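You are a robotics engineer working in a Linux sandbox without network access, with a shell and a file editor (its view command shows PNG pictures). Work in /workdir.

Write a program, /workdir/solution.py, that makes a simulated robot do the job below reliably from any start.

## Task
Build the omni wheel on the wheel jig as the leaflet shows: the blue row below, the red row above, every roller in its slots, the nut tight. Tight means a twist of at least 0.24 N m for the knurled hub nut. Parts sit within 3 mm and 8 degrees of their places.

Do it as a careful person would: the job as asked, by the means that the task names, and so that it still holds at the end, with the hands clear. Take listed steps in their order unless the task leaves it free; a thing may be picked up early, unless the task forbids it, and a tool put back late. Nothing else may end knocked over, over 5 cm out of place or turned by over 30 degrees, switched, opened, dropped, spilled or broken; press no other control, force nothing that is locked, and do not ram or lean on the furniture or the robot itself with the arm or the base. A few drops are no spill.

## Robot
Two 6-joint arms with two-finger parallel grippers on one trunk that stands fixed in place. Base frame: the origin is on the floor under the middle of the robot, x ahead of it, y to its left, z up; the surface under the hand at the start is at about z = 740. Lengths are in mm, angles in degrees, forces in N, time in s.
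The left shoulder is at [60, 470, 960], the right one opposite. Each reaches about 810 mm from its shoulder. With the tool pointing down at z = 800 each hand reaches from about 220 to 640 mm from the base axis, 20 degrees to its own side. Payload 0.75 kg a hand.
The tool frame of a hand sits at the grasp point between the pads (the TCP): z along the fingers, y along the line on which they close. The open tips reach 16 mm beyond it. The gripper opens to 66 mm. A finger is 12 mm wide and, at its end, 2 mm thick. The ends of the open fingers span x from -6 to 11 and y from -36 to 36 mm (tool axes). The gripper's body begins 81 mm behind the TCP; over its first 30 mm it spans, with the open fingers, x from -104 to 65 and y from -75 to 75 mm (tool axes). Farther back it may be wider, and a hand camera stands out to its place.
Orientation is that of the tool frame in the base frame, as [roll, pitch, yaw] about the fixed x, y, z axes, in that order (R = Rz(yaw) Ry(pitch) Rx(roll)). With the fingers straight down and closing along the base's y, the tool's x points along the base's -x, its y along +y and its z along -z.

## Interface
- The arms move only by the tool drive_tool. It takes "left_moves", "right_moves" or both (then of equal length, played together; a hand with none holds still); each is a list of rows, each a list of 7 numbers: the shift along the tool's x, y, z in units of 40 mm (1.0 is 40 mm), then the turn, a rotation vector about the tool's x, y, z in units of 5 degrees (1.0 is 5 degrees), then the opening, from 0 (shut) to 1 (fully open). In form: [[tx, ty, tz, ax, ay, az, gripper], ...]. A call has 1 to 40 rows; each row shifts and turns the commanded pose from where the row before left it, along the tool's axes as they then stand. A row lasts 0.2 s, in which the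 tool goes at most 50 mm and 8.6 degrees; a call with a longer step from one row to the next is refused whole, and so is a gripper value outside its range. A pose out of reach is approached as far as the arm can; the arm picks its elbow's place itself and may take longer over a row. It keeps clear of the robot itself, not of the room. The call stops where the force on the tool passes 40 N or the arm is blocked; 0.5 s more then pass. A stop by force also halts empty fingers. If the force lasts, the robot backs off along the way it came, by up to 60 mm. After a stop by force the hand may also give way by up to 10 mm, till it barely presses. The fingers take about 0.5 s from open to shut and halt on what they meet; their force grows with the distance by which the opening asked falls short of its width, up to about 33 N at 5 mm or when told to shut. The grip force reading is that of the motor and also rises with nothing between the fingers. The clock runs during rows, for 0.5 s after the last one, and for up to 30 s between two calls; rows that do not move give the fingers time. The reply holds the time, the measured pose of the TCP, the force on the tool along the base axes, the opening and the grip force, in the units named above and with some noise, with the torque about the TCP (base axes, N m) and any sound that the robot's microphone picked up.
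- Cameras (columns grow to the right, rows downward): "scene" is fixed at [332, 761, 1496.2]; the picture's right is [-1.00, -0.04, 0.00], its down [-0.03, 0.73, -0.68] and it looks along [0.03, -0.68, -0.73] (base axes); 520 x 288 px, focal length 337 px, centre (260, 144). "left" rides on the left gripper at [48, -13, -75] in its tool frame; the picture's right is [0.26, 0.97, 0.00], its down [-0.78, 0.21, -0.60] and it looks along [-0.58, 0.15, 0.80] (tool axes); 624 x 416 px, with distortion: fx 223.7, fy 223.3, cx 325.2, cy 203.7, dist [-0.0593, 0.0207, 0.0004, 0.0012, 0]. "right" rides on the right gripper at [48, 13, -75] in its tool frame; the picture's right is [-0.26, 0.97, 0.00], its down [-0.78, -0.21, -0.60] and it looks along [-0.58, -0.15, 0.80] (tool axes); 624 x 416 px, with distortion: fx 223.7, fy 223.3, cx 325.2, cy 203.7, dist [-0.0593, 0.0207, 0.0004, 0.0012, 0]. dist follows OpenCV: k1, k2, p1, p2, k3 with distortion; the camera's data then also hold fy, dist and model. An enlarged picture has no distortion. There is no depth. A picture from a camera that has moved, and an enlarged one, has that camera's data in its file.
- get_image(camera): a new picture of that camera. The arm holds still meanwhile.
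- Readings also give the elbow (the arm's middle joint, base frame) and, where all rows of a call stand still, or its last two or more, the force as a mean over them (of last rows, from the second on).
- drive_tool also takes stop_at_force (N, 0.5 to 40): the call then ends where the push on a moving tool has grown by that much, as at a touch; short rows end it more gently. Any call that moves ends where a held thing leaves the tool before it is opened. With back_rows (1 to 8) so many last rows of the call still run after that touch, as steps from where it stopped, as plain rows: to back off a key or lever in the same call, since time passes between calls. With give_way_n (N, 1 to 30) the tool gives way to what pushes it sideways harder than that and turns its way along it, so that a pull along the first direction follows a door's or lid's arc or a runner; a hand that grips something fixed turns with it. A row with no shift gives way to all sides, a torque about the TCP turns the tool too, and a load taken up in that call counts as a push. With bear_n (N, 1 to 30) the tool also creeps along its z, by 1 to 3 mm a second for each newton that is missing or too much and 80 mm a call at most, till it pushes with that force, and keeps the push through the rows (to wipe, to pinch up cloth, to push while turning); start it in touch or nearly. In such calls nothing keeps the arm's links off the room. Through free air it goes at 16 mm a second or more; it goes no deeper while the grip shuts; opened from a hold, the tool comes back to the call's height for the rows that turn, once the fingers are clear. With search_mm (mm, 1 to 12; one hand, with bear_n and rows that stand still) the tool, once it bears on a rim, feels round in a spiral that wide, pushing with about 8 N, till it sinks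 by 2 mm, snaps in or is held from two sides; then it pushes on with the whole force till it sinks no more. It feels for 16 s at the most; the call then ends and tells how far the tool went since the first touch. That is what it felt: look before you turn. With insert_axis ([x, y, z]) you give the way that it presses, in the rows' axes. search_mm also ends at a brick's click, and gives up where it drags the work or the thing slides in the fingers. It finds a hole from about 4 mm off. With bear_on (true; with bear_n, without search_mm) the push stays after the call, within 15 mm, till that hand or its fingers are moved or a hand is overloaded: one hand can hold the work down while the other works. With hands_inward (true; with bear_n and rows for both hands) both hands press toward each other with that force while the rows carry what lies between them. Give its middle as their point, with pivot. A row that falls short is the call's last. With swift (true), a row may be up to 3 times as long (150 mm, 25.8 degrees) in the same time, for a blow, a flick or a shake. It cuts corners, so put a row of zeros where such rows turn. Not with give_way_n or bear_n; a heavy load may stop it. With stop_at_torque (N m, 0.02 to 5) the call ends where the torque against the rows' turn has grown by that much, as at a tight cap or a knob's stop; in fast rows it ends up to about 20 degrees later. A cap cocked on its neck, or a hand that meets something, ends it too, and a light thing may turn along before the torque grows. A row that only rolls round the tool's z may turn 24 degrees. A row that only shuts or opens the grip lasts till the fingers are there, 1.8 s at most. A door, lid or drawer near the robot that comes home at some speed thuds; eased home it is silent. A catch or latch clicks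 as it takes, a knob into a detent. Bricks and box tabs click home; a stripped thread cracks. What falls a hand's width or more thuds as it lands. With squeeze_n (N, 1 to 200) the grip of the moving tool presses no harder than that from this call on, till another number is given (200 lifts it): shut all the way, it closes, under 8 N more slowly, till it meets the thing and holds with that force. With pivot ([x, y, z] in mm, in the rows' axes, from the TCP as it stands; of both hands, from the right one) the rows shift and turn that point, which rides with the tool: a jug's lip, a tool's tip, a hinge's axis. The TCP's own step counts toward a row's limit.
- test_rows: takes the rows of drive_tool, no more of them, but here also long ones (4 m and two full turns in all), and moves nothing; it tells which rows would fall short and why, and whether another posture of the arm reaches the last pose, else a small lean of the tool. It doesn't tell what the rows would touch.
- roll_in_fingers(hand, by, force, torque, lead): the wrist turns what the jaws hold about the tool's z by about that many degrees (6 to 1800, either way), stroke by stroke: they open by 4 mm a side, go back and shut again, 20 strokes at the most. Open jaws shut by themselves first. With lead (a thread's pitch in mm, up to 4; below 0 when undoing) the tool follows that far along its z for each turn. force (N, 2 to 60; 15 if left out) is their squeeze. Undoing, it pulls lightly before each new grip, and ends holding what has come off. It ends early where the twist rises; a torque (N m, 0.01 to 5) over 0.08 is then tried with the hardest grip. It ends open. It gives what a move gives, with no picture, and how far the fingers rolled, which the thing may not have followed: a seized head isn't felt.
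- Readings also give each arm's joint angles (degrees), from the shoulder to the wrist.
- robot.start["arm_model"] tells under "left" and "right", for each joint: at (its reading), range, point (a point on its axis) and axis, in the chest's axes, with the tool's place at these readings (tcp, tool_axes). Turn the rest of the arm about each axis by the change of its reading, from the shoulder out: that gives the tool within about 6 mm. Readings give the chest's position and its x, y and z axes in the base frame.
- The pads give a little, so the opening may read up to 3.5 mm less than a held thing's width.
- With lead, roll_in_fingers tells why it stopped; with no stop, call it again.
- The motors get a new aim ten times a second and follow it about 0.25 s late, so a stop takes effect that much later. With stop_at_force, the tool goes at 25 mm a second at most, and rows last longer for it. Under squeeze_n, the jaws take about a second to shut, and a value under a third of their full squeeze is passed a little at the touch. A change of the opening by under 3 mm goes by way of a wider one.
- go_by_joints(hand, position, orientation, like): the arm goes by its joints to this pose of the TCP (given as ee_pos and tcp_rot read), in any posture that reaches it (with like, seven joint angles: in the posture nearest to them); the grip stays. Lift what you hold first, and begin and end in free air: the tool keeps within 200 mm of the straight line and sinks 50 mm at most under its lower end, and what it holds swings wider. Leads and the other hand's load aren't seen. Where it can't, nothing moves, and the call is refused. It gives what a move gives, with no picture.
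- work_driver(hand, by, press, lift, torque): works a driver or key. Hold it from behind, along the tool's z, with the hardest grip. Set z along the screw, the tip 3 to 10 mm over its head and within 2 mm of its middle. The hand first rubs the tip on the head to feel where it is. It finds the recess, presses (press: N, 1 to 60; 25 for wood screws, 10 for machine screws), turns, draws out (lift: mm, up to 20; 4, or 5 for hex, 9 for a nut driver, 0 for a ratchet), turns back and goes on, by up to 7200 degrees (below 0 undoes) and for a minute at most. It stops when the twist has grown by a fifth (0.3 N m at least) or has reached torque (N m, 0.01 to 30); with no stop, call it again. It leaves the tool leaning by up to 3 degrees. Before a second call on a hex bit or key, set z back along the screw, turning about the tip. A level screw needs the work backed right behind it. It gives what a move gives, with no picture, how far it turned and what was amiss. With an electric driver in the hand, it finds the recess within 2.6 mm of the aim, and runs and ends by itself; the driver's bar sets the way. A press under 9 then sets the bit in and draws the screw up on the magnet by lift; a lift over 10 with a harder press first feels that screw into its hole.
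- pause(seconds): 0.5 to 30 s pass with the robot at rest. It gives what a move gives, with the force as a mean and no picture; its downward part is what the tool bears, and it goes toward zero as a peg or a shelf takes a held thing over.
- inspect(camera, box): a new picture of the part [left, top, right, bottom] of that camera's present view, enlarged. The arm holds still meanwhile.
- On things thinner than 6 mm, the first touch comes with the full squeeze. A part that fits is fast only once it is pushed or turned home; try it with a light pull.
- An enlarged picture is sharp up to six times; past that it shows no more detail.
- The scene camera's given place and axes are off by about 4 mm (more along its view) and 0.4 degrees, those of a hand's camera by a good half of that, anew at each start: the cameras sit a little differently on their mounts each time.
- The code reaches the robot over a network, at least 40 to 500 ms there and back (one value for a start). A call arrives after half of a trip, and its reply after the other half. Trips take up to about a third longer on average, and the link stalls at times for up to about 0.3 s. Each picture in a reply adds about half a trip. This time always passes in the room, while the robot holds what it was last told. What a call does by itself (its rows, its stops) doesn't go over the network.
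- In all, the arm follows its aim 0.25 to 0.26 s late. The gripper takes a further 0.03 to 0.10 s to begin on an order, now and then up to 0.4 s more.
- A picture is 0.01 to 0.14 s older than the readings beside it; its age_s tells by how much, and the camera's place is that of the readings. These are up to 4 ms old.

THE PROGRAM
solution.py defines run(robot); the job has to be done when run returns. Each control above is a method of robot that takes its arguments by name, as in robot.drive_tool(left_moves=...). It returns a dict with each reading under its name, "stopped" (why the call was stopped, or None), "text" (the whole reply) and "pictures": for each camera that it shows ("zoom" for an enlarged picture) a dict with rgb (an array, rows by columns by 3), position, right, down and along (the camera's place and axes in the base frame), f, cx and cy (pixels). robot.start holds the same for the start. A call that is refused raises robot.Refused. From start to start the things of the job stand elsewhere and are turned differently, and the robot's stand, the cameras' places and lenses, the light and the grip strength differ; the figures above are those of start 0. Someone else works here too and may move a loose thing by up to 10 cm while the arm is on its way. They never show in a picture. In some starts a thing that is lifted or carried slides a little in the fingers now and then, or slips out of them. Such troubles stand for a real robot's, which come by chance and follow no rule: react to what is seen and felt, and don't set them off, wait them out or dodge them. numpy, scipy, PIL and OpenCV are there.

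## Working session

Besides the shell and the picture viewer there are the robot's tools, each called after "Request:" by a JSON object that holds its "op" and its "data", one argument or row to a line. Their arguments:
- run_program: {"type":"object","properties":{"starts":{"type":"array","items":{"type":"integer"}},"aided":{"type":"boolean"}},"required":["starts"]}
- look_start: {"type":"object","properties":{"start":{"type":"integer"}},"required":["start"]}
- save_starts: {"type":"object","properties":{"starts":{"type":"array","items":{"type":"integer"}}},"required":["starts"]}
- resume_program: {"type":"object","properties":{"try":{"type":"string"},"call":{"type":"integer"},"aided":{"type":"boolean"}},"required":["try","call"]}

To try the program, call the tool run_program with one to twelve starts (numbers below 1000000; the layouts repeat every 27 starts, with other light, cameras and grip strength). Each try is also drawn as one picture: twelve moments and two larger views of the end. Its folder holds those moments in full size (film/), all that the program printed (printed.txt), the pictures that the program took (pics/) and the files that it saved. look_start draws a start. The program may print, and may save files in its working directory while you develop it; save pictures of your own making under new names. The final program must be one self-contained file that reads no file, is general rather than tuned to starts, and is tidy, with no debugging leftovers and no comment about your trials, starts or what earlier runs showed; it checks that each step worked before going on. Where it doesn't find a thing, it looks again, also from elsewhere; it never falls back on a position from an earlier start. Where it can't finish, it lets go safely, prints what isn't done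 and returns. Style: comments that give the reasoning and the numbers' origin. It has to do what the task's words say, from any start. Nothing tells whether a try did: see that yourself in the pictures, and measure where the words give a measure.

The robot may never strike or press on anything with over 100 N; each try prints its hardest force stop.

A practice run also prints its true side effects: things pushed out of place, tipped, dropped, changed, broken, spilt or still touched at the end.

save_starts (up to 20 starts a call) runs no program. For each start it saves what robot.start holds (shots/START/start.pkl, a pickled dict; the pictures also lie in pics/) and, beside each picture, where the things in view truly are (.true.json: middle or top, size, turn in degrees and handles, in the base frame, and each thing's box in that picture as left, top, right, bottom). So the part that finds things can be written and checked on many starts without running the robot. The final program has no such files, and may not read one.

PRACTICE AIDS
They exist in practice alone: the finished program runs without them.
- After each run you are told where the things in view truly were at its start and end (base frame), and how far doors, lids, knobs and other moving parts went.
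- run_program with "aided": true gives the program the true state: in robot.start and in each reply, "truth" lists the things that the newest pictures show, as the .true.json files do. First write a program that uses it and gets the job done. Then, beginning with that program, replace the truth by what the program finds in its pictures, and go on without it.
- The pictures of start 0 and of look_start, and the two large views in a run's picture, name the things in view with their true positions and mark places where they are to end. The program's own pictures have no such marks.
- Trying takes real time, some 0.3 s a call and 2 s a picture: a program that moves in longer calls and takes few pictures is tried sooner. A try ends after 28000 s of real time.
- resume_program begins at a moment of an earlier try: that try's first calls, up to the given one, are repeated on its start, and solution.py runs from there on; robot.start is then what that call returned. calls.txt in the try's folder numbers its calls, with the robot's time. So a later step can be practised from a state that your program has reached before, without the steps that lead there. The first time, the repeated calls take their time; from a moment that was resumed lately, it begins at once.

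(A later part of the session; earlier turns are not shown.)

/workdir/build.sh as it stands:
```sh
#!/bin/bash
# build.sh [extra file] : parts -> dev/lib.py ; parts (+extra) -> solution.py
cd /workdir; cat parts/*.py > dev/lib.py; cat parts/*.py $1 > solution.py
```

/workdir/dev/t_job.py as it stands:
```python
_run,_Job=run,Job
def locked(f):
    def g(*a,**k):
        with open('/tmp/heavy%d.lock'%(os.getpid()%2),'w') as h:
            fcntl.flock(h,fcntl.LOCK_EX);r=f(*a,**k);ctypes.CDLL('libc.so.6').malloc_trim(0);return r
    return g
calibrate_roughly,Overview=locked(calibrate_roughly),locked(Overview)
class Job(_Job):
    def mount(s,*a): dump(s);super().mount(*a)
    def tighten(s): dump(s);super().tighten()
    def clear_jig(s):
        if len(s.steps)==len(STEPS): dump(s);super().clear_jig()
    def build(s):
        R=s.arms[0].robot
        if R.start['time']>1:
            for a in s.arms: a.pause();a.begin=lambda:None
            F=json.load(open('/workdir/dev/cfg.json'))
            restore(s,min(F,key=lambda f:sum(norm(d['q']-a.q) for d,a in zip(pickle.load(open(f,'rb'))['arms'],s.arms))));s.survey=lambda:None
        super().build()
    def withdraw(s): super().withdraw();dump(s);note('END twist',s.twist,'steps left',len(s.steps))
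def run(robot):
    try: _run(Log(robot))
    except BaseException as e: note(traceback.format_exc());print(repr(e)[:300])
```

```bash
cd /workdir && cat parts/1_geometry.py parts/2_shapes.py parts/3_arm.py
```

```text
"""Builds the omni wheel on its jig."""
import itertools

import cv2
import numpy as np
from scipy.linalg import block_diag
from scipy.spatial import ConvexHull
from scipy.spatial.transform import Rotation

cv2.setNumThreads(1)

TABLE = 740.0
UP = np.array([0.0, 0.0, 1.0])
inv = np.linalg.inv
norm = np.linalg.norm


# ------------------------------------------------------------------ geometry
# A pose is a 4 x 4 matrix. Lengths are in mm and angles in degrees.

def turn(axis, angle):
    """Turn about x, y or z (0, 1, 2); an array of angles gives an array of poses."""
    c, s = np.cos(np.radians(angle)), np.sin(np.radians(angle))
    pose = np.zeros(np.shape(angle) + (4, 4)) + np.eye(4)
    i, j = (axis + 1) % 3, (axis + 2) % 3
    pose[..., i, i], pose[..., i, j], pose[..., j, i], pose[..., j, j] = c, -s, s, c
    return pose


def rx(angle):
    return turn(0, angle)


def ry(angle):
    return turn(1, angle)


def rz(angle):
    return turn(2, angle)


def shift(x=0.0, y=0.0, z=0.0):
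    pose = np.eye(4)
    pose[:3, 3] = x, y, z
    return pose


def apply(pose, points):
    """Points of a body, or of an array of bodies, in the frame that the pose is given in."""
    moved = np.asarray(points, float) @ np.swapaxes(pose[..., :3, :3], -1, -2)
    return moved + (pose[:3, 3] if pose.ndim == 2 else pose[..., None, :3, 3])


def nudge(pose, step):
    """The pose shifted by step[:3] and turned about its own origin by the vector step[3:]."""
    new = shift(*(pose[:3, 3] + step[:3]))
    new[:3, :3] = cv2.Rodrigues(np.radians(step[3:]))[0] @ pose[:3, :3]
    return new


def between(a, b):
    """The step that nudges pose a to pose b."""
    spin = Rotation.from_matrix(b[:3, :3] @ a[:3, :3].T).as_rotvec(degrees=True)
    return np.r_[b[:3, 3] - a[:3, 3], spin]


def unit(vectors):
    return vectors / (norm(vectors, axis=-1, keepdims=True) + 1e-12)


def heading(vector):
    return np.degrees(np.arctan2(vector[..., 1], vector[..., 0]))


# -------------------------------------------------------------------- shapes

class Shape:
    """A union of convex solids, each given by its corners; rims are outlines of holes in top faces."""

    def __init__(self, solids, rims=()):
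        planes, self.first, edges = [], [], []
        for corners in solids:
            hull = ConvexHull(corners)
            self.first.append(len(planes))
            planes += list(np.unique(hull.equations.round(4), axis=0))
            normals = hull.equations[:, :3]
            for (i, k), j in np.ndenumerate(hull.neighbors):
                if i < j and normals[i] @ normals[j] < 0.99999:
                    edges.append([*corners[np.delete(hull.simplices[i], k)], normals[i], normals[j]])
        sharp = [n1 @ n2 < 0.6 for _, _, n1, n2 in edges]
        for rim in rims:
            edges += [[a, b, UP, UP] for a, b in zip(rim, np.roll(rim, 1, 0))]
        self.sharp = np.r_[sharp, np.ones(len(edges) - len(sharp), bool)]
        self.solids, self.planes, self.edges = solids, np.array(planes), np.array(edges)
        self.corners = np.concatenate(solids)
        self.middle = (self.corners.min(0) + self.corners.max(0)) / 2
        self.radius = norm(self.corners - self.middle, axis=1).max()

    def gap(self, points):
        """A lower bound of the points' distance from the shape; below 0 inside it."""
        heights = points @ self.planes[:, :3].T + self.planes[:, 3]
        return np.maximum.reduceat(heights, self.first, axis=1).min(1)

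    def hit(self, eye, rays):
        """How many times its own length each ray runs till it meets the shape (inf: never)."""
        slope = rays @ self.planes[:, :3].T + 1e-12
        run = -(self.planes[:, :3] @ eye + self.planes[:, 3]) / slope
        enter = np.maximum.reduceat(np.where(slope < 0, run, -np.inf), self.first, axis=1)
        leave = np.minimum.reduceat(np.where(slope > 0, run, np.inf), self.first, axis=1)
        return np.where((enter < leave) & (leave > 0), enter, np.inf).min(1)

    def outline(self, eye, count):
        """Points on the edges that an eye sees, and their outward normals across the line of sight."""
        a, b, n1, n2 = self.edges.transpose(1, 0, 2)
        front1, front2 = ((eye - a) * n1).sum(1) > 0, ((eye - a) * n2).sum(1) > 0
        used = np.flatnonzero((front1 != front2) | (front1 & self.sharp))
        lengths = norm(b - a, axis=1)[used]
        at = np.interp((np.arange(count) + 0.5) / count, np.r_[0, np.cumsum(lengths)] / lengths.sum(),
                       np.arange(len(used) + 1))
        i = used[at.astype(int)]
        points, out = a[i] + (b - a)[i] * (at % 1)[:, None], unit(n1[i] + n2[i])
        normals = unit(np.cross((b - a)[i], points - eye))
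        normals *= np.where((normals * out).sum(1) < 0, -1, 1)[:, None]
        seen = self.hit(eye, points + 0.15 * np.where((front1 != front2)[i, None], normals, out) - eye) > 1
        return points[seen], normals[seen]


def box(xs, ys, zs):
    return np.array(list(itertools.product(xs, ys, zs)), float)


def rings(*levels, sides=24):
    """The corners of a round body, from (radius, z) pairs."""
    return np.concatenate([apply(rz(np.arange(sides) * 360 / sides), [[r, 0, z]])[:, 0] for r, z in levels])


def hexagons(*levels, by=0):
    """The corners of a six-sided body with a flat toward x, from (width across flats, z) pairs."""
    return apply(rz(30 + by), rings(*[(width / 3 ** 0.5, z) for width, z in levels], sides=6))


def star(thick):
    """A disc's plate: a six-sided core and six arms out to 48 mm, with a roller's pocket toward x."""
    arc = apply(rz(np.linspace(16.5, 43.5, 4)), [[48, 0, 0]])[:, 0]
    arm = np.r_[arc, [[26, 13.65, 0]], apply(rz(60), [[26, -13.65, 0]])]
    arm = np.r_[arm, arm + thick * UP]
    return [hexagons((54, 0), (54, thick))] + [apply(rz(60 * k), arm) for k in range(6)]


# The sizes were measured in enlarged pictures. A frame lies in the middle of the thing's foot;
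# a roller's lies in its centre, with x along the pins. The red discs' holes are turned by 30 degrees.
POSTS = box((-63, 63), (-63, 63), (0,))
SHAPES = {
    "jig": Shape([box((-52, 52), (-52, 52), (0, 10)), rings((26, 5), (26, 34), sides=36)],
                 [hexagons((40, 34), by=30)]),
    "tray": Shape([box((-90, 90), (-96, 96), (0, 8))]),
    "board": Shape([box((-90, 90), (-90, 90), (0, 5))]
                   + [rings((r, 1), (r, top)) + post for post in POSTS for r, top in ((19, 13), (9, 21))]),
    "stand": Shape([rings((28, 0), (28, 5)), rings((12, 1), (12, 14)), rings((7, 1), (7, 18))]),
    "hub": Shape([hexagons((35.7, 0), (35.7, 9)), hexagons((22, 1), (22, 56.3), (17.5, 59)),
                  rings((7, 50), (7, 65)), rings((7.9, 63), (7.9, 70.7), (6.7, 72))],
                 [rings((4, 72)), rings((6.7, 72))]),
    "blue disc": Shape(star(10), [hexagons((22.8, 10))]),
    "red disc": Shape(star(10), [hexagons((22.8, 10), by=30)]),
    "blue cover": Shape(star(4.8) + [rings((19, 1), (19, 15))], [hexagons((22.6, 15))]),
    "red cover": Shape(star(4.8) + [rings((19, 1), (19, 15))], [hexagons((22.6, 15), by=30)]),
    "washer": Shape([rings((18, 0), (18, 4), sides=36)], [rings((8.9, 4))]),
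    "nut": Shape([rings((16.7, 0), (16.7, 12.3), sides=36)], [rings((8.9, 12.3))]),
    "roller": Shape([apply(ry(90), rings((9, -11.8), (10.5, -6), (11.1, 0), (10.5, 6), (9, 11.8), sides=20)),
                     apply(ry(90), rings((2, -17.3), (2, 17.3), sides=10))]),
}
FIXTURES = ("jig", "tray", "board", "stand")

# A finger's cross-sections from the tip back: z, x from and to, y from and to beyond the opening.
FINGER = np.array([(16.5, -2.5, 8, 0, 1.5), (-30, -19, 25, 4, 26), (-48, -27, 35, 5, 29), (-72, -24, 38, 5, 29)])


def finger(side, width, sections):
    corners = np.concatenate([box((x0, x1), (y0, y1), (z,)) for z, x0, x1, y0, y1 in sections])
    return (corners + [0, width / 2, 0]) * [1, side, 1]


# ---------------------------------------------------------------------- arms
# Link lengths, axes and ranges are those of robot.start["arm_model"]. Its third joint is
# fixed and left out; the left arm counts three of its joints the other way round.
AXES = (2, 1, 1, 2, 1, 2)
CRANK, FOREARM, HAND = 59.55, 300.0, 199.75
LINKS = (shift(), shift(), shift(CRANK, 0, 300), shift(z=FOREARM), shift(), shift(z=HAND))
UPPER_ARM = np.hypot(CRANK, 300)
OPEN = 66.0
ROW = np.array([40, 40, 40, 5, 5, 5])       # the units of drive_tool
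TIP = np.array([2.75, 0, 16.5])             # the middle of the fingertips' ends, which are 10.5 mm wide
FINE, TRIMMED = [3, 4, 5, 1], [0, 1, 5, 2]  # fine moves: wrist and shoulder set x, y, yaw and z
# The joints' ranges, narrowed so that the wrist keeps off its singular, straight posture.
LOWEST = np.array([-120, -60, 26, -100, 18, -168])
HIGHEST = np.array([120, 68, 150, 100, 122, 168])


class Trouble(Exception):
    """A step did not work; the caller looks at the table again and starts it anew."""


def tip_step(a, b):
    """How the fingertips move from one tool pose to another: x, y, yaw and z."""
    return between(a @ shift(*TIP), b @ shift(*TIP))[TRIMMED]


class Arm:
    """One arm with its camera. Poses are true ones, that is, after the calibration."""

    def __init__(self, robot, side):
        self.robot, self.side = robot, side
        self.hand = 1 if side == "left" else -1
        self.shoulder = np.array([60.0, 470.0 * self.hand, 960.0])
        self.signs = np.array([-self.hand, 1, 1, -self.hand, 1, -self.hand])
        # Errors of the joints' zeros (6), the camera's mount (6) and the shoulder's place (6).
        self.errors = np.zeros(18)
        self.opening = OPEN
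        self.aim = self.command = self.goal = None

    def begin(self):
        """Park, and learn where the robot takes its camera to sit on the hand."""
        self.start_at(PARKED)
        self.pause(2.5)
        self.know_camera(self.ask("get_image", camera=self.side)["pictures"][self.side])

    def know_camera(self, picture):
        self.mount = inv(self.frames(self.q, False)[-1]) @ camera_pose(picture)
        self.focal, self.middle = picture["f"], np.array([picture["cx"], picture["cy"]])

    def base(self, true):
        return nudge(shift(*self.shoulder), self.errors[12:] * true)

    def frames(self, q, true=True):
        """The links' poses at the joint readings q: as they are, or as the robot takes them to be."""
        frames = [self.base(true)]
        for link, axis, angle in zip(LINKS, AXES, (q + self.errors[:6] * true).T):
            frames.append(frames[-1] @ link @ turn(axis, angle))
        return frames[1:]

    def joints(self, pose, true=True):
        """The joint readings at a tool pose or an array of them, with the elbow up."""
        pose = inv(self.base(true)) @ pose
        wrist = pose[..., :3, 3] - HAND * pose[..., :3, 2]
        cosine = ((wrist ** 2).sum(-1) - UPPER_ARM ** 2 - FOREARM ** 2) / (2 * UPPER_ARM * FOREARM)
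        bend, crank = np.arccos(np.clip(cosine, -1, 1)), np.arctan2(CRANK, 300)
        lift = np.arctan2(FOREARM * np.sin(bend), UPPER_ARM + FOREARM * np.cos(bend))
        shoulder = np.arctan2(norm(wrist[..., :2], axis=-1), wrist[..., 2]) - lift - crank
        m = ry(-np.degrees(shoulder + bend + crank)) @ rz(-heading(wrist)) @ pose
        angles = (np.radians(heading(wrist)), shoulder, bend + crank,
                  np.arctan2(m[..., 1, 2], m[..., 0, 2]), np.arccos(np.clip(m[..., 2, 2], -1, 1)),
                  np.arctan2(m[..., 2, 1], -m[..., 2, 0]))
        return np.degrees(np.stack(angles, -1)) - self.errors[:6] * true

    def spare(self, pose):
        """Degrees left to the nearest joint limit; below 0 the pose is out of reach."""
        q = self.joints(pose)
        return np.minimum(q - LOWEST, HIGHEST - q).min(-1)

    def camera(self, q):
        return self.frames(q)[-1] @ nudge(self.mount, self.errors[6:12])

    def jacobian(self, q, true=True, point=(0, 0, 0)):
        frames = self.frames(q, true)
        axes = np.array([frame[:3, axis] for frame, axis in zip(frames, AXES)])
        levers = apply(frames[-1], point) - np.array(frames)[:, :3, 3]
        return np.r_[np.radians(np.cross(axes, levers)).T, axes.T]

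    @property
    def pose(self):
        return self.frames(self.q)[-1]

    @property
    def push(self):
        """With how many newtons the hand presses down: the shoulder gives a degree to 2.4 N m."""
        return (self.aim - self.q - self.lag(self.q, 1))[1] * 2400 / norm(self.pose[:2, 3] - self.shoulder[:2])

    @property
    def twist(self):
        """The clockwise torque on what is held (N m), from the last joint, which has hardly any friction."""
        return self.reply[self.side + "_ft_torque"] @ self.frames(self.q, False)[-1][:3, 2] / self.pose[2, 2]

    def ask(self, control, **arguments):
        try:
            return getattr(self.robot, control)(**arguments)
        except self.robot.Refused as refusal:
            raise Trouble(str(refusal)) from refusal

    def pause(self, seconds=0.5):
        self.read(self.ask("pause", seconds=seconds))

    def read(self, reply):
        """Take in a reply. Its angles are rounded to 0.1 degrees (1 mm); the tool's place refines them."""
        self.reply = reply
        self.width = reply[self.side + "_gripper_width"]
        q = np.delete(reply[self.side + "_joint angles"], 2) * self.signs
        miss = reply[self.side + "_ee_pos"] - self.frames(q, False)[-1][:3, 3]
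        lever = self.jacobian(q, False)[:3]
        self.q = q + lever.T @ np.linalg.solve(lever @ lever.T + 3 * np.eye(3), miss)

    def start_at(self, q):
        """Go to joint angles by an absolute move, after which the commanded pose is known."""
        command = self.frames(q, False)[-1]
        angles = Rotation.from_matrix(command[:3, :3]).as_euler("xyz", degrees=True)
        self.read(self.ask("go_by_joints", hand=self.side, position=command[:3, 3].tolist(),
                           orientation=angles.tolist(), like=np.insert(q * self.signs, 2, 0).tolist()))
        self.aim, self.command = q, command
        self.heed()

    def drive(self, aims, **options):
        """Command a run of joint angles, one a row."""
        for first in range(0, len(aims), 40):
            rows, command = [], self.command
            for aim in aims[first:first + 40]:
                step = (between(np.eye(4), inv(command) @ self.frames(aim, False)[-1]) / ROW).round(3)
                command = command @ nudge(np.eye(4), step * ROW)
                rows.append(step.tolist() + [self.opening / OPEN])
            self.read(self.ask("drive_tool", **{self.side + "_moves": rows}, **options))
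            self.aim, self.command = aim, command
            self.heed()

    def heed(self):
        """After a stop, or a row that fell short, the robot commands the pose that it has measured."""
        if self.reply["stopped"] or "out of reach" in self.reply["text"]:
            self.aim, self.goal = self.q + self.lag(self.q, 1), self.pose
            self.command = self.frames(self.aim, False)[-1]
            raise Trouble(self.reply["stopped"] or f"the {self.side} arm fell short")

    def lag(self, q, way):
        """How far the aim must lie from q for the joints to stop there, coming that way (+1 or -1)."""
        reach = norm(self.frames(q)[4][:2, 3] - self.shoulder[:2]) / 550
        sag, friction = np.array([[0, -1.3 * reach, -0.3, 0, -0.1, 0], [0.08, 0.7 * reach, 0.25, 0.1, 0.15, 0.2]])
        return sag + way * friction

    def follow(self, path, speed=1.0):
        """Move through joint postures, leading each joint by its sag and friction."""
        aims, last = [self.aim], self.q
        for q in path:
            way = np.clip((q - last) / 0.3, -1, 1)
            aim = q + self.lag(q, way)
            # At speed 1 a row keeps well under the limits of 50 mm and 8.6 degrees.
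            change = np.array([self.jacobian(end, False) @ (aim - aims[-1]) for end in (aims[-1], aim)])
            rows = int(max((norm(change.reshape(2, 2, 3), axis=2) / [36, 6.5]).max(), np.abs(aim - aims[-1]).max() / 8) / speed) + 1
            aims += list(np.linspace(aims[-1], aim, rows + 1)[1:])
            last = q
        self.goal = self.frames(last)[-1]
        self.drive(aims[1:] + aims[-1:])

    def fine_step(self, q, wanted, joints=FINE):
        """The turns of these joints that move the fingertips by (x, y, yaw, z)."""
        step, count = np.zeros(6), len(joints)
        step[joints] = np.linalg.solve(self.jacobian(q, point=TIP)[np.ix_(TRIMMED[:count], joints)], wanted[:count])
        return step

    def above(self, goal, height):
        """The posture with the fingertips this high over a goal, and with base and elbow as at the goal."""
        q = self.joints(goal)
        for _ in range(4):
            q = q + self.fine_step(q, tip_step(self.frames(q)[-1], shift(z=height) @ goal))
        return q

    def creep(self, goal, across=0.8, upward=0.8):
        """A short, slow step to a new goal that also makes up these shares of the miss at the last one.

        Shoulder and elbow stick for a centimetre when they turn back. So the elbow rests,
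        the shoulder only ever sinks, and the wrist, with the least friction, does the rest.
        """
        wanted = tip_step(self.goal, goal) + tip_step(self.pose, self.goal).clip(-8, 8) * [across, across, across, upward]
        step = self.fine_step(self.q, wanted)
        if step[1] < 0:
            step = self.fine_step(self.q, wanted, FINE[:3])
        if np.abs(self.aim + step - self.q).max() > 12:
            raise Trouble(f"the {self.side} hand does not follow")
        rows = int(max(norm(wanted) / 3, np.abs(step).sum() / 3)) + 1
        self.goal = goal
        self.drive(list(np.linspace(self.aim, self.aim + step, rows + 1)[1:]))

    def settle(self, across, upward=np.inf):
        """Trim till the fingertips are within so many mm of the goal across, and of its height from above."""
        for _ in range(10):
            miss = tip_step(self.goal, self.pose)
            sink = miss[3] > upward and self.push < 4
            if norm(miss[:2]) < across and abs(miss[2]) < 1.5 * across and not sink:
                break
            self.creep(self.goal, upward=0.8 * sink)

    def rise(self, height):
        """Lift the fingertips straight up from where they are; the wrist keeps its trim."""
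        aim = self.aim.copy()
        aim[1] = (self.q + self.lag(self.q, -1))[1]
        path = [self.above(self.pose, rise) for rise in np.linspace(0, height, int(height / 6) + 2)]
        self.goal = self.frames(path[-1])[-1]
        self.drive([aim + q - self.q for q in path])

    def grip(self, opening, squeeze=200):
        """Work the fingers where the hand stands."""
        self.opening = min(opening, OPEN)
        self.drive([self.aim], squeeze_n=squeeze)

    def look(self, point, radius):
        """An enlarged picture of the ball of this radius round a point."""
        local = apply(inv(self.camera(self.q)), point)
        size = np.array([312, 208])
        half = size * np.clip(self.focal * radius * norm(local) / local[2] ** 2 / size[1], 0.2, 1)
        slant = local[:2] / local[2]
        middle = np.clip(self.middle + self.focal * slant * (1 - 0.04 * min(slant @ slant, 1)), half, 2 * size - half)
        return self.view(np.r_[middle - half, middle + half].round().tolist())

    def view(self, part):
        view = View(self, self.ask("inspect", camera=self.side, box=part)["pictures"]["zoom"])
        self.q = view.q
        return view


def camera_pose(picture):
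    pose = shift(*picture["position"])
    axes = np.array([picture["right"], picture["down"], picture["along"]]).T
    pose[:3, :3] = Rotation.from_matrix(axes).as_matrix()
    return pose


def gaze(arm, point, distance, lean, sway, roll):
    """The tool pose that shows a point in the upper part of the picture, clear of the fingers."""
    pose = rz(heading(point - arm.shoulder)) @ rx(sway) @ ry(180 - lean) @ rz(roll)
    return shift(*point) @ pose @ shift(*-apply(arm.mount @ rx(25), [0, 0, distance]))


PARKED = np.array([0.0, -20, 110, 0, 90, 0])
# Points of the left half of the table (x, y), each with a distance, lean, sway and roll of the hand
# to look from. They vary widely so that every joint's error shows.
SURVEY = [(340, 470, 330, 0, 0, 70), (480, 480, 260, -10, 25, -20), (600, 440, 330, 15, 0, -90),
          (580, 300, 290, 12, -25, 0), (470, 330, 360, 0, 15, 100), (340, 310, 270, -20, -20, 20),
          (340, 160, 330, -5, 25, -70), (470, 180, 280, 20, 0, -140), (600, 150, 330, 25, -20, -50),
          (590, 0, 330, 25, 15, 20), (470, 20, 280, 25, -15, 120), (340, 0, 330, 10, 10, 50)]


def survey_poses(arm):
    side = 1 if arm.side == "left" else -0.8      # the work place reaches farther to the left
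    return [gaze(arm, np.array([x, y * side, TABLE]), distance, lean, sway * arm.hand, roll * arm.hand)
            for x, y, distance, lean, sway, roll in SURVEY]
```

```bash
cd /workdir && cat parts/5_plan.py; cat dev/t_dry.py | head -60; cat dev/show.py; cat dev/logw.py
```

```text
# ------------------------------------------------------------------ planning

def round_kernel(radius):
    return cv2.getStructuringElement(cv2.MORPH_ELLIPSE, (2 * int(radius) + 1,) * 2)


def surroundings(overview, things):
    """The heights of what is on the table besides the job's things (1 mm cells), and where the table is bare."""
    yellow = cv2.morphologyEx((overview.blue < -0.25).astype(np.uint8), cv2.MORPH_OPEN, round_kernel(6))   # less the tape
    known = cv2.dilate(sum(footprint(thing.shape, thing.pose, overview.grid) for thing in things), round_kernel(6))
    other = ((overview.blue > 0.25) | (np.abs(overview.red) > 0.2) | (overview.light < -0.8) | yellow) & (known == 0)
    count, labels, boxes, _ = cv2.connectedComponentsWithStats(cv2.morphologyEx(other, cv2.MORPH_OPEN, round_kernel(1)))
    heights, bare = np.zeros(labels.shape, np.float32), overview.shown.copy()
    for label in range(1, count):
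        left, _, width, _, area = boxes[label]
        if area > 60:
            bare &= labels != label
            if left + width >= labels.shape[1] - 2:     # a leaflet, which leans back from its foot
                heights += 30 * (labels == label) + 5 * np.maximum.accumulate(labels == label, 1).cumsum(1)
            elif left > 2:                              # anything but the floor before the table's edge
                heights += 45 * (labels == label)
    return [image.repeat(2, 0).repeat(2, 1) for image in (TABLE + heights, bare)]


class Relief:
    """The heights of everything on the table, to keep the hand clear of it."""

    def __init__(self, heights, things):
        self.maps = {0: heights.copy()}
        solids = [apply(thing.pose, solid) for thing in things for solid in thing.shape.solids]
        for solid in sorted(solids, key=lambda solid: solid[:, 2].max()):
            cv2.fillConvexPoly(self.maps[0], cv2.convexHull((solid[:, :2] - BENCH[::2]).round().astype(np.int32)), solid[:, 2].max())

    def depth(self, points, margin=0):
        """How far the deepest of the points lies in the relief, once that is widened by the margin."""
        if margin not in self.maps:
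            self.maps[margin] = cv2.dilate(self.maps[0], round_kernel(margin))
        rows, columns = self.maps[0].shape
        cells = np.clip((points[..., :2] - BENCH[::2]).round().astype(int), 0, (columns - 1, rows - 1))
        return (self.maps[margin][cells[..., 1], cells[..., 0]] - points[..., 2]).max(-1)


def finger_points(width):
    levels = (16.5, 14, 11, 7, 2, -4, -11, -20, -30, -42, -56)
    sections = np.array([np.interp(levels, FINGER[::-1, 0], column) for column in FINGER[::-1].T]).T
    points = np.concatenate([box(np.linspace(x0, x1, 4), (y0 + width / 2, y1 + width / 2), [z]) for z, x0, x1, y0, y1 in sections])
    return np.r_[points, points * [1, -1, 1]]


# The gripper's body, its two cameras and its motor (tool frame).
BLOCKS = (((-25, 40), (-80, 80), (-98, -72)), ((44, 68), (-25, 25), (-92, -70)),
          ((-118, -40), (-25, 25), (-140, -92)), ((-40, 20), (-40, 40), (-200,)))
BODY = np.concatenate([box(*[np.linspace(a, b, int((b - a) / 20) + 2) for a, b in (xs, ys)], zs) for xs, ys, zs in BLOCKS])
BODY_CORNERS = np.concatenate([box(*block) for block in BLOCKS])


def near_trunk(arm, q):
    """Whether the robot would refuse these postures: test_rows puts its own base at x < 180, z < 860."""
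    body = apply(arm.frames(q, False)[-1], BODY_CORNERS)
    return ((body[..., 0] < 185) & (body[..., 2] < 875)).any(-1)


# For each upright part: the width that is gripped and the height of the fingertips over its foot.
# The washer's second height serves where it lies on the table instead of its stand.
HOLDS = {"hub": (22, 42), "disc": (54, 2.5), "cover": (38, 7.5), "washer": (36, -2.5, 1.5), "nut": (33.4, 4)}


def pinch(height, lean):
    """A tool pose that closes along y, leans about y and reaches down to a height."""
    corner = 5.25 * np.clip(lean / 45, -1, 1)      # the more lean, the nearer to the tips' lower corner
    rise = (5.25 - abs(corner)) * abs(np.sin(np.radians(lean)))
    return shift(z=height + rise) @ ry(180 - lean) @ shift(*-TIP - [corner, 0, 0])


def grasps(name):
    """The ways to hold a part: (tool pose in its frame, width, cost)."""
    kind = name.split()[-1]
    if kind == "roller":
        # By the pins' ends the fingers stay out of the disc's pocket; the barrel allows other leans.
        return ([(rz(90) @ rx(skew) @ ry(180) @ shift(*(3 + 0.3 * abs(skew)) * UP - TIP), 34.6, 0.04 * skew ** 2)
                 for skew in (-6, 0, 6)] + [(pinch(-4, lean), 22.2, 6) for lean in range(-55, 56, 5)])
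    width, *heights = HOLDS[kind]
    return [(rz(spin) @ pinch(height, lean), width, 10 * rank) for rank, height in enumerate(heights)
            for lean in range(-54, 55, 3) for spin in ((70, 90, 110) if kind == "cover" else (90,))]


# Shallow and askew grips on the barrel, to get a roller out of a tight corner.
TIGHT_GRASPS = [(rz(spin) @ pinch(height, lean), 22.2 + abs(spin) / 10, 4 * (height + 3) + abs(spin) / 4)
                for lean in range(-56, 57, 7) for spin in (-22, 0, 22) for height in (-3, -0.5)]
FAR = 1000.0      # the cost of a pose that the hand cannot take


def symmetries(name):
    if name == "roller":
        return np.concatenate([rz(flip) @ rx(np.arange(-60, 61, 5)) for flip in (0, 180)])
    return rz(np.arange(0, 360, 10 if name in ("washer", "nut") else 60))


def levelled(thing):
    """The thing's pose; a roller's is spun about its pins till z points up."""
    if thing.name != "roller":
        return thing.pose
    return thing.pose @ rx(np.degrees(np.arctan2(-thing.pose[2, 1], thing.pose[2, 2])))


def strain(arm, tools, fingers, relief):
    """The cost of tool poses: of leaning, of joints near their limits and of coming near to things."""
    spare = np.minimum(arm.spare(tools), arm.spare(shift(z=60) @ tools))
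    lean = np.degrees(np.arccos(np.clip(-tools[:, 2, 2], -1, 1)))
    cost = np.where(spare > 0, (lean / 25) ** 2 + (np.maximum(20 - spare, 0) / 9) ** 2, FAR)
    fit = cost < FAR
    if fit.any():
        tips, body = apply(tools[fit], fingers), apply(tools[fit], BODY)
        cost[fit] += FAR * (np.maximum(relief.depth(tips), relief.depth(body, 3) + 6) > 0)
        cost[fit] += FAR * near_trunk(arm, arm.joints(tools[fit]))
        cost[fit] += 2 * np.clip(relief.depth(tips, 3) + 1.5, 0, 4) + 0.2 * np.clip(relief.depth(body, 12) + 20, 0, 20)
    return cost


class Options:
    """For each way that an arm may hold a part at a pose: the least cost, and the tool pose that has it.

    The fingers open `gap` wider than the part. A roller that `drops` into its slots is let go
    as low as the fingers can come, and may be tilted a little.
    """

    def __init__(self, arm, name, ways, pose, relief, gap, drops=False):
        self.arm, self.ways, self.pose, self.gap, self.tools = arm, ways, pose, gap, []
        self.costs = np.zeros(len(ways))
        poses = np.concatenate([pose @ ry(tilt) @ symmetries(name) for tilt in (range(-15, 16, 5) if drops else (0,))])
        for way, (grasp, width, cost) in enumerate(ways):
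            tools, fingers = poses @ grasp, finger_points(min(width + gap, OPEN))
            if drops:
                rise = np.maximum(relief.depth(apply(tools, fingers), 1) + 1.5, 0)
                tools[:, 2, 3] += rise
                cost = cost + (rise / 6) ** 2 + FAR * (rise > 19) + (poses[:, 2, 0] / 0.1) ** 2 + (poses[:, 2, 0] / 0.15) ** 4
            cost = cost + strain(arm, tools, fingers, relief)
            self.costs[way] = cost.min()
            self.tools.append(tools[cost.argmin()])


class Move:
    """The best way for one arm to take a part and put it down, from its options at both ends."""

    def __init__(self, picks, places, extra=0):
        way = np.argmin(picks.costs + places.costs)
        self.arm, self.target, self.cost = picks.arm, places.pose, picks.costs[way] + places.costs[way] + extra
        self.width, self.gap, self.pick, self.place = picks.ways[way][1], picks.gap, picks.tools[way], places.tools[way]


WIDE_GAP, NARROW_GAP = 11, 5
DICE = np.random.default_rng(0)


def rests(arms, part, relief, bare):
    """Poses on the bare table where the part could be put down and taken up anew."""
    free = (bare & (relief.maps[0] <= TABLE)).astype(np.uint8)
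    room = cv2.distanceTransform(np.pad(free, 1), cv2.DIST_L2, 3)[1:-1:5, 1:-1:5] - (48 if " " in part.name else 18)
    grid, poses = level_grid(BENCH, TABLE + 11 * (part.name == "roller"), 5), []
    # Beyond some 560 mm from its shoulder a hand has to lean.
    efforts = [(np.maximum(np.abs(norm(grid[..., :2] - arm.shoulder[:2], axis=2) - 480) - 80, 0) / 70) ** 2 for arm in arms]
    for effort, count in ((efforts[0] + efforts[1], 3), (efforts[0], 1), (efforts[1], 1)):
        cost = effort + (np.maximum(60 - room, 0) / 18) ** 2 + FAR * (room < 12) + np.abs(grid[..., 1]) / 300
        cost += (np.maximum(340 - grid[..., 0], 0) / 20) ** 2       # away from the trunk and the table's edge
        for _ in range(count):
            row, column = np.unravel_index(cost.argmin(), cost.shape)
            if cost[row, column] < FAR:
                poses += list(shift(*grid[row, column]) @ rz(np.arange(0, SEARCH[part.name.split()[-1]][1], 20)))
            cv2.circle(cost, (int(column), int(row)), 10, FAR, -1)
    return poses


def plan(arms, part, seat, relief, bare, future, failures):
    """The next move that brings the part to its seat: straight there, or to a rest on the table first.

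    Without a seat the part just goes to a rest. Rests keep clear of the `future` relief.
    After repeated failures chance has a say, so that another grasp gets its turn.
    """
    def options(pose, gap, ways=grasps(part.name), room=relief, drops=False):
        return [Options(arm, part.name, ways, pose, room, gap, drops) for arm in arms]

    def least(ends):
        return min(end.costs.min() for end in ends)

    picks, places, moves = options(levelled(part), WIDE_GAP), None, []
    for end in picks:
        end.costs += 30 * (failures > 1) * (DICE.random(len(end.costs)) < 0.7)
    if seat is not None:
        places = options(seat, NARROW_GAP, drops=part.name == "roller")
        moves = list(map(Move, picks, places))
    # A second grasp is worth its risk only where the direct way costs much more than its two ends need.
    tight = part.name == "roller" and least(picks) > 22
    if seat is None or tight or min(move.cost for move in moves) > least(picks) + least(places) + 8:
        if tight:
            picks = options(levelled(part), NARROW_GAP, TIGHT_GRASPS)
        for rest in rests(arms, part, future, bare):
            there = options(rest, WIDE_GAP, room=future)
            onward = min(move.cost for move in map(Move, there, places or there))
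            ends = options(rest, NARROW_GAP, TIGHT_GRASPS) if tight else there
            moves += [Move(pick, end, 6 + min(onward, FAR / 2)) for pick, end in zip(picks, ends)]
    return min(moves, key=lambda move: move.cost)


def route(arm, goal, relief, load, lowest):
    """Joint postures from here to the goal, raised by the shoulder as far as hand and load need to pass."""
    path = np.linspace(arm.q, goal, int((np.abs(goal - arm.q) / [1.5, 2, 2, 4, 4, 8]).max()) + 2)
    points, lifts = np.r_[finger_points(arm.width)[::3], BODY, load], np.arange(0, 30, 1.5)
    need = np.zeros(len(path))
    for lift in lifts:
        raised = path - [0, lift, 0, 0, 0, 0]
        places = apply(arm.frames(raised)[-1], points)
        need[(relief.depth(places, 16) > -14) | (places[..., 2].min(1) < lowest) | near_trunk(arm, raised)] = lift + 1.5
    need = np.minimum(np.maximum.accumulate(need), np.maximum.accumulate(need[::-1])[::-1])
    path[:, 1] -= np.max([need, np.r_[need[1:], 0], np.r_[0, need[:-1]]], 0)
    return [*path, goal]


def viewpoints(arm, point, distance, count, relief):
    """Tool poses with a free sight of a point, from steeply above and from sides as different as the arm can reach."""
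    choices = box(range(-30, 51, 10), range(-30, 31, 15), (-90, 0, 90))
    tools = np.array([gaze(arm, point, distance * farther, *angles) for farther in (1, 1.4) for angles in choices])
    sights = (tools @ arm.mount)[:, :3, 3] - point
    cost = 0.1 * strain(arm, shift(z=-20) @ tools, finger_points(OPEN), relief) + FAR * (arm.spare(tools) < 3)
    cost += 3 * norm(sights, axis=1) / distance
    sights = unit(sights)
    cost += 4 * (relief.depth(point + sights[:, None] * np.arange(25, 90, 8)[:, None], 8) > 0)
    chosen = [np.argmin(cost + 10 * (1 - sights[:, 2]))]
    cost += 30 * np.maximum(0.82 - sights[:, 2], 0)
    while len(chosen) < count:
        cost[chosen] += 10
        chosen.append(np.argmin(cost - 4 * norm(sights[:, None] - sights[chosen], axis=2).min(1)))
    return [tools[i] for i in chosen if cost[i] < FAR / 15]


def best_stroke(arm, nut, relief):
    """The longest easy turn about the nut's axis: its cost, the first tool pose in the nut's frame, its angle.

    Where the jig is too far for an upright hand, the leaning hand swings round the nut like a spanner.
    """
    strokes = []
    for lean in range(-54, 55, 3):
        ways = rz(np.arange(360, -241, -5)) @ pinch(HOLDS["nut"][1], lean)
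        cost = strain(arm, nut @ ways, finger_points(HOLDS["nut"][0] + WIDE_GAP), relief)
        cost[1:] += FAR * (np.abs(np.diff(arm.joints(nut @ ways), axis=0)).max(1) > 30)
        for angle in range(45, 241, 15):
            worst = np.lib.stride_tricks.sliding_window_view(cost, angle // 5 + 1).max(1)
            strokes.append((worst.min() + 1000 / angle, ways[worst.argmin()], angle))
    return min(strokes, key=lambda stroke: stroke[0])
# offline dry run: recorded survey pictures, ideal arm, no vision afterwards
import sys;sys.path.insert(0,'/workdir/dev')
from off import *
class Sim:
    class Refused(Exception): pass
    def __init__(s): s.n=0;s.t=0;s.w={'left':66,'right':66};s.turned=0
    def reply(s,a):
        s.n+=1;s.t+=1;q=a.joints(a.cmd,False);q=q-a.lag(q,1);T=a.frames(q,False)[-1]
        if near_trunk(a,a.joints(a.cmd,False)) : print('NEAR TRUNK')
        return {a.side+'_joint angles':np.insert(q*a.signs,2,0),a.side+'_ee_pos':T[:3,3],a.side+'_gripper_width':s.w[a.side],a.side+'_grip_force':0,a.side+'_ft_torque':[0,0,max(0,s.turned-2100)*.0045],'stopped':None,'text':''}
    def pause(s,seconds): return s.reply(job.working)
    def go_by_joints(s,hand,position,orientation,like):
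        a=A[hand];a.cmd=shift(*position);a.cmd[:3,:3]=Rotation.from_euler('xyz',orientation,degrees=True).as_matrix();return s.reply(a)
    def drive_tool(s,**k):
        a=A['left' if 'left_moves' in k else 'right']
        for r in k[a.side+'_moves']:
            st=np.array(r[:6])*ROW;s.t+=.2
            if norm(st[:3])>50 or norm(st[3:])>8.6: print('LONG ROW',st);traceback.print_stack(limit=5)
            a.cmd=a.cmd@nudge(np.eye(4),st);s.w[a.side]=r[6]*66 or s.hold-1
            if r[6]==0 and not job.steps: s.turned+=norm(st[3:])
            q=a.joints(a.cmd,False)
            if q[1]>69.5 or q[4]<12 or q[2]<20 or abs(q[5])>175: print('LIMIT',q.round())
        return s.reply(a)
for st in sys.argv[1:]:
    arms,views,L=replay(f'/workdir/runs/014_start{st}');R=Sim();job=Job(R);job.arms=arms;A={a.side:a for a in arms};t0=time.time()
    for a in arms: a.robot=R;a.begin=lambda a=a:a.start_at(PARKED)
    job.scan=lambda:views[:48]
    def look(point,d,r,c):
        arm=min(arms,key=lambda arm: norm(arm.shoulder - point));V=viewpoints(arm,point,d,c,job.relief())
        if len(V)<c: print('few views',point,len(V))
        for t in V: job.travel(arm,arm.joints(t),TABLE+90)
    def examine(p):
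        look(p.middle,190,0,3)
        if p not in job.things: print('doubtful',p.name,p.middle,p.score)
        return True
    job.examine=examine;job.observe=lambda *a:1;job.feel=lambda a:None
    pick=job.pick
    def pk(part,move): R.hold=move.width;pick(part,move)
    job.pick=pk
    out=[]
    def nt(*w):
        if w and w[0]=='== plan': out.append('%s%s%.0f%s'%(w[2][0],w[4][0].upper(),w[5],'' if w[7] else '*'))
        elif w and w[0] in('TROUBLE','== stroke'): note(*w)
    lib.note=nt
    job.build();job.withdraw();print(st,' '.join(out),'calls',R.n,'sim',round(R.t),'cpu %.0f'%(time.time()-t0),'mem',resource.getrusage(0).ru_maxrss//1000,job.twist)
import sys;sys.path.insert(0,'/workdir/dev')
from off import *
# show.py cols scale run[:offset] call[xK] ... (xK: the K last pictures up to that call); several runs allowed
ims=[]
for w in sys.argv[3:]:
    if 'start' in w:
        d,_,o=w.partition(':');o=int(o or 0);L=load('/workdir/runs/'+d,[-1]);Z=[i for i,x in enumerate(L) if x[0]=='inspect'];continue
    n,_,k=w.partition('x')
    for i in [i for i in Z if i+o<=int(n)][-int(k or 1):]:
        im=cv2.imread(L[i][2]['pictures']['zoom']['file'])[...,::-1].copy();cv2.putText(im,str(i+o),(5,30),0,1,(0,255,0),2);ims.append(im)
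save('/tmp/m1.png',tile(ims,int(sys.argv[1]),float(sys.argv[2])))
import pickle,time
class Watchdog(BaseException): pass
class Log:
    """wraps robot; keeps replies without pixels (pics are in pics/NNN_cam.png)"""
    def __init__(s,robot):
        s._r=robot; s.start=robot.start; s.Refused=robot.Refused; s.n=0; s.t0=time.time(); s.f=open('log.pkl','wb'); s.put('start',{},robot.start)
    def put(s,n,kw,r):
        r=dict(r); r['pictures']={c:{k:v for k,v in p.items() if k!='rgb'} for c,p in r.get('pictures',{}).items()}
        pickle.dump((n,kw,r),s.f); s.f.flush()
    def __getattr__(s,n):
        def f(**kw):
            s.n+=1
            if s.n>2600 or time.time()-s.t0>3600: raise Watchdog('watchdog %d %.0f'%(s.n,time.time()-s.t0))
            try: r=getattr(s._r,n)(**kw)
            except s.Refused as e: s.put(n,kw,{'text':'REFUSED '+str(e)}); raise
            s.put(n,kw,r); return r
        return f
def load(d,pics=True):
    import cv2
    out=[];f=open(d+'/log.pkl','rb')
    while True:
        try: out.append(pickle.load(f))
        except EOFError: break
    if pics:
        import glob
        F=sorted(glob.glob(d+'/pics/*_zoom.png'),key=lambda f:int(f.split('/')[-1].split('_')[0]))
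        Z=[(i,r['pictures']['zoom']) for i,(n,kw,r) in enumerate(out) if n=='inspect' and 'zoom' in r['pictures']]
        if F and F[0].split('/')[-1].startswith('000'): F=F[1:]
        for (i,p),f in zip(Z,F):
            p['file']=f
            if pics is True or i in pics: p['rgb']=cv2.imread(f)[...,::-1].copy()
    return out
class Fake:
    def __init__(s,start): s.start=start
```

```bash
cd /workdir && ./build.sh "dev/t_common.py dev/t_job.py" && export OMP_NUM_THREADS=1 && (timeout 560 python3 dev/t_dry.py 1 2 3 4 > /tmp/d1.txt 2>&1 & timeout 560 python3 dev/t_dry.py 5 8 14 > /tmp/d2.txt 2>&1; wait); cut -c1-330 /tmp/d1.txt /tmp/d2.txt | uniq -c | head -50
```

```text
      1 doubtful roller [544.07 175.71 761.46] 0.3679547730389855
      1 doubtful roller [493.56  93.94 761.06] 0.34324596348617437
      1 == stroke 751 left 4.25 240 0.26
      1 1 rL25* rL7* rL12* hL0 bL0 rL2 rL2 rL3 rL3 rL4 rL2 bL0 rL0 rL19 rR8 rR15* rL5 rR28* rL4 rR10* rL2 rR9* rL3 rL0 wL1 nL0 calls 917 sim 2217 cpu 64 mem 389 0.3693201629748388
      1 doubtful roller [472.45  92.26 761.17] 0.355303582457109
      1 TROUBLE 621 no hand can get at the roller [523.7 216.5 920.3]
      1 Looking again: no hand can get at the roller.
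      1 Traceback (most recent call last):
      1   File "/workdir/dev/lib.py", line 1381, in carry
      1     raise Trouble(f"no hand can get at the {part.name}")
      1 lib.Trouble: no hand can get at the roller
      1 
      1 During handling of the above exception, another exception occurred:
      1 
      1 Traceback (most recent call last):
      1   File "/workdir/dev/t_dry.py", line 45, in <module>
      1     job.build();job.withdraw();print(st,' '.join(out),'calls',R.n,'sim',round(R.t),'cpu %.0f'%(time.time()-t0),'mem',resource.getrusage(0).ru_maxrss//1000,job.twist)
      1     ~~~~~~~~~^^
      1   File "/workdir/dev/lib.py", line 1528, in build
      1     self.mount(name, self.the(holder), seat)
      1     ~~~~~~~~~~^^^^^^^^^^^^^^^^^^^^^^^^^^^^^^
      1   File "/workdir/dev/lib.py", line 1440, in mount
      1     failures += not self.carry(part, holder, seat, failures)
      1                     ~~~~~~~~~~^^^^^^^^^^^^^^^^^^^^^^^^^^^^^^
      1   File "/workdir/dev/lib.py", line 1396, in carry
      1     self.search(part.name, part.middle)
      1     ~~~~~~~~~~~^^^^^^^^^^^^^^^^^^^^^^^^
      1   File "/workdir/dev/lib.py", line 1225, in search
      1     views = self.look_around(np.array([*np.clip(place[:2], (320, -420), (680, 560)), TABLE]), 280, 170, 5)
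      1   File "/workdir/dev/lib.py", line 1175, in look_around
      1     views.append(arm.look(point, radius))
      1                  ~~~~~~~~^^^^^^^^^^^^^^^
      1   File "/workdir/dev/lib.py", line 407, in look
      1     return self.view(np.r_[middle - half, middle + half].round().tolist())
      1            ~~~~~~~~~^^^^^^^^^^^^^^^^^^^^^^^^^^^^^^^^^^^^^^^^^^^^^^^^^^^^^^
      1   File "/workdir/dev/lib.py", line 410, in view
      1     view = View(self, self.ask("inspect", camera=self.side, box=part)["pictures"]["zoom"])
      1                       ~~~~~~~~^^^^^^^^^^^^^^^^^^^^^^^^^^^^^^^^^^^^^^^
      1   File "/workdir/dev/lib.py", line 285, in ask
      1     return getattr(self.robot, control)(**arguments)
      1            ~~~~~~~^^^^^^^^^^^^^^^^^^^^^
      1 AttributeError: 'Sim' object has no attribute 'inspect'
      1 doubtful roller [ 635.73 -331.12  749.59] 0.3839441534442727
      1 == stroke 614 right 10.32 120 30.00
      1 5 rR26* hR4 bR4 rR4 rR6 rL5 rR2 rR3 rR8 bL5 rL6 rR4 rR5 rR9 rR8 rR14 rR14 rL4 wR2 nR2 calls 810 sim 2032 cpu 46 mem 388 0.3674205225655582
      1 == stroke 776 left 11.84 105 33.00
      1 8 rL13* rL24* hL2 bL2 rL4 rL2 rL6 rL12 rL11 rL19 bL1 rL2 rR21* rL15 rR16* rL4 rR11* rL4 rR8 rR17* rL9 rR18* rL11 rL1 wL2 nR8* nL2 calls 986 sim 2395 cpu 73 mem 430 0.36175462665172103
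      1 == stroke 670 left 4.17 240 0.26
      1 14 hL0 bL0 rL2 rL2 rL2 rL4 rL9 rL5 bL0 rL0 rL9 rL25 rR10* rL3 rR19* rL2 rR16* rL3 rR9* rL3 rL0 wL1 nL0 calls 836 sim 1992 cpu 50 mem 430 0.36469499244308495
```

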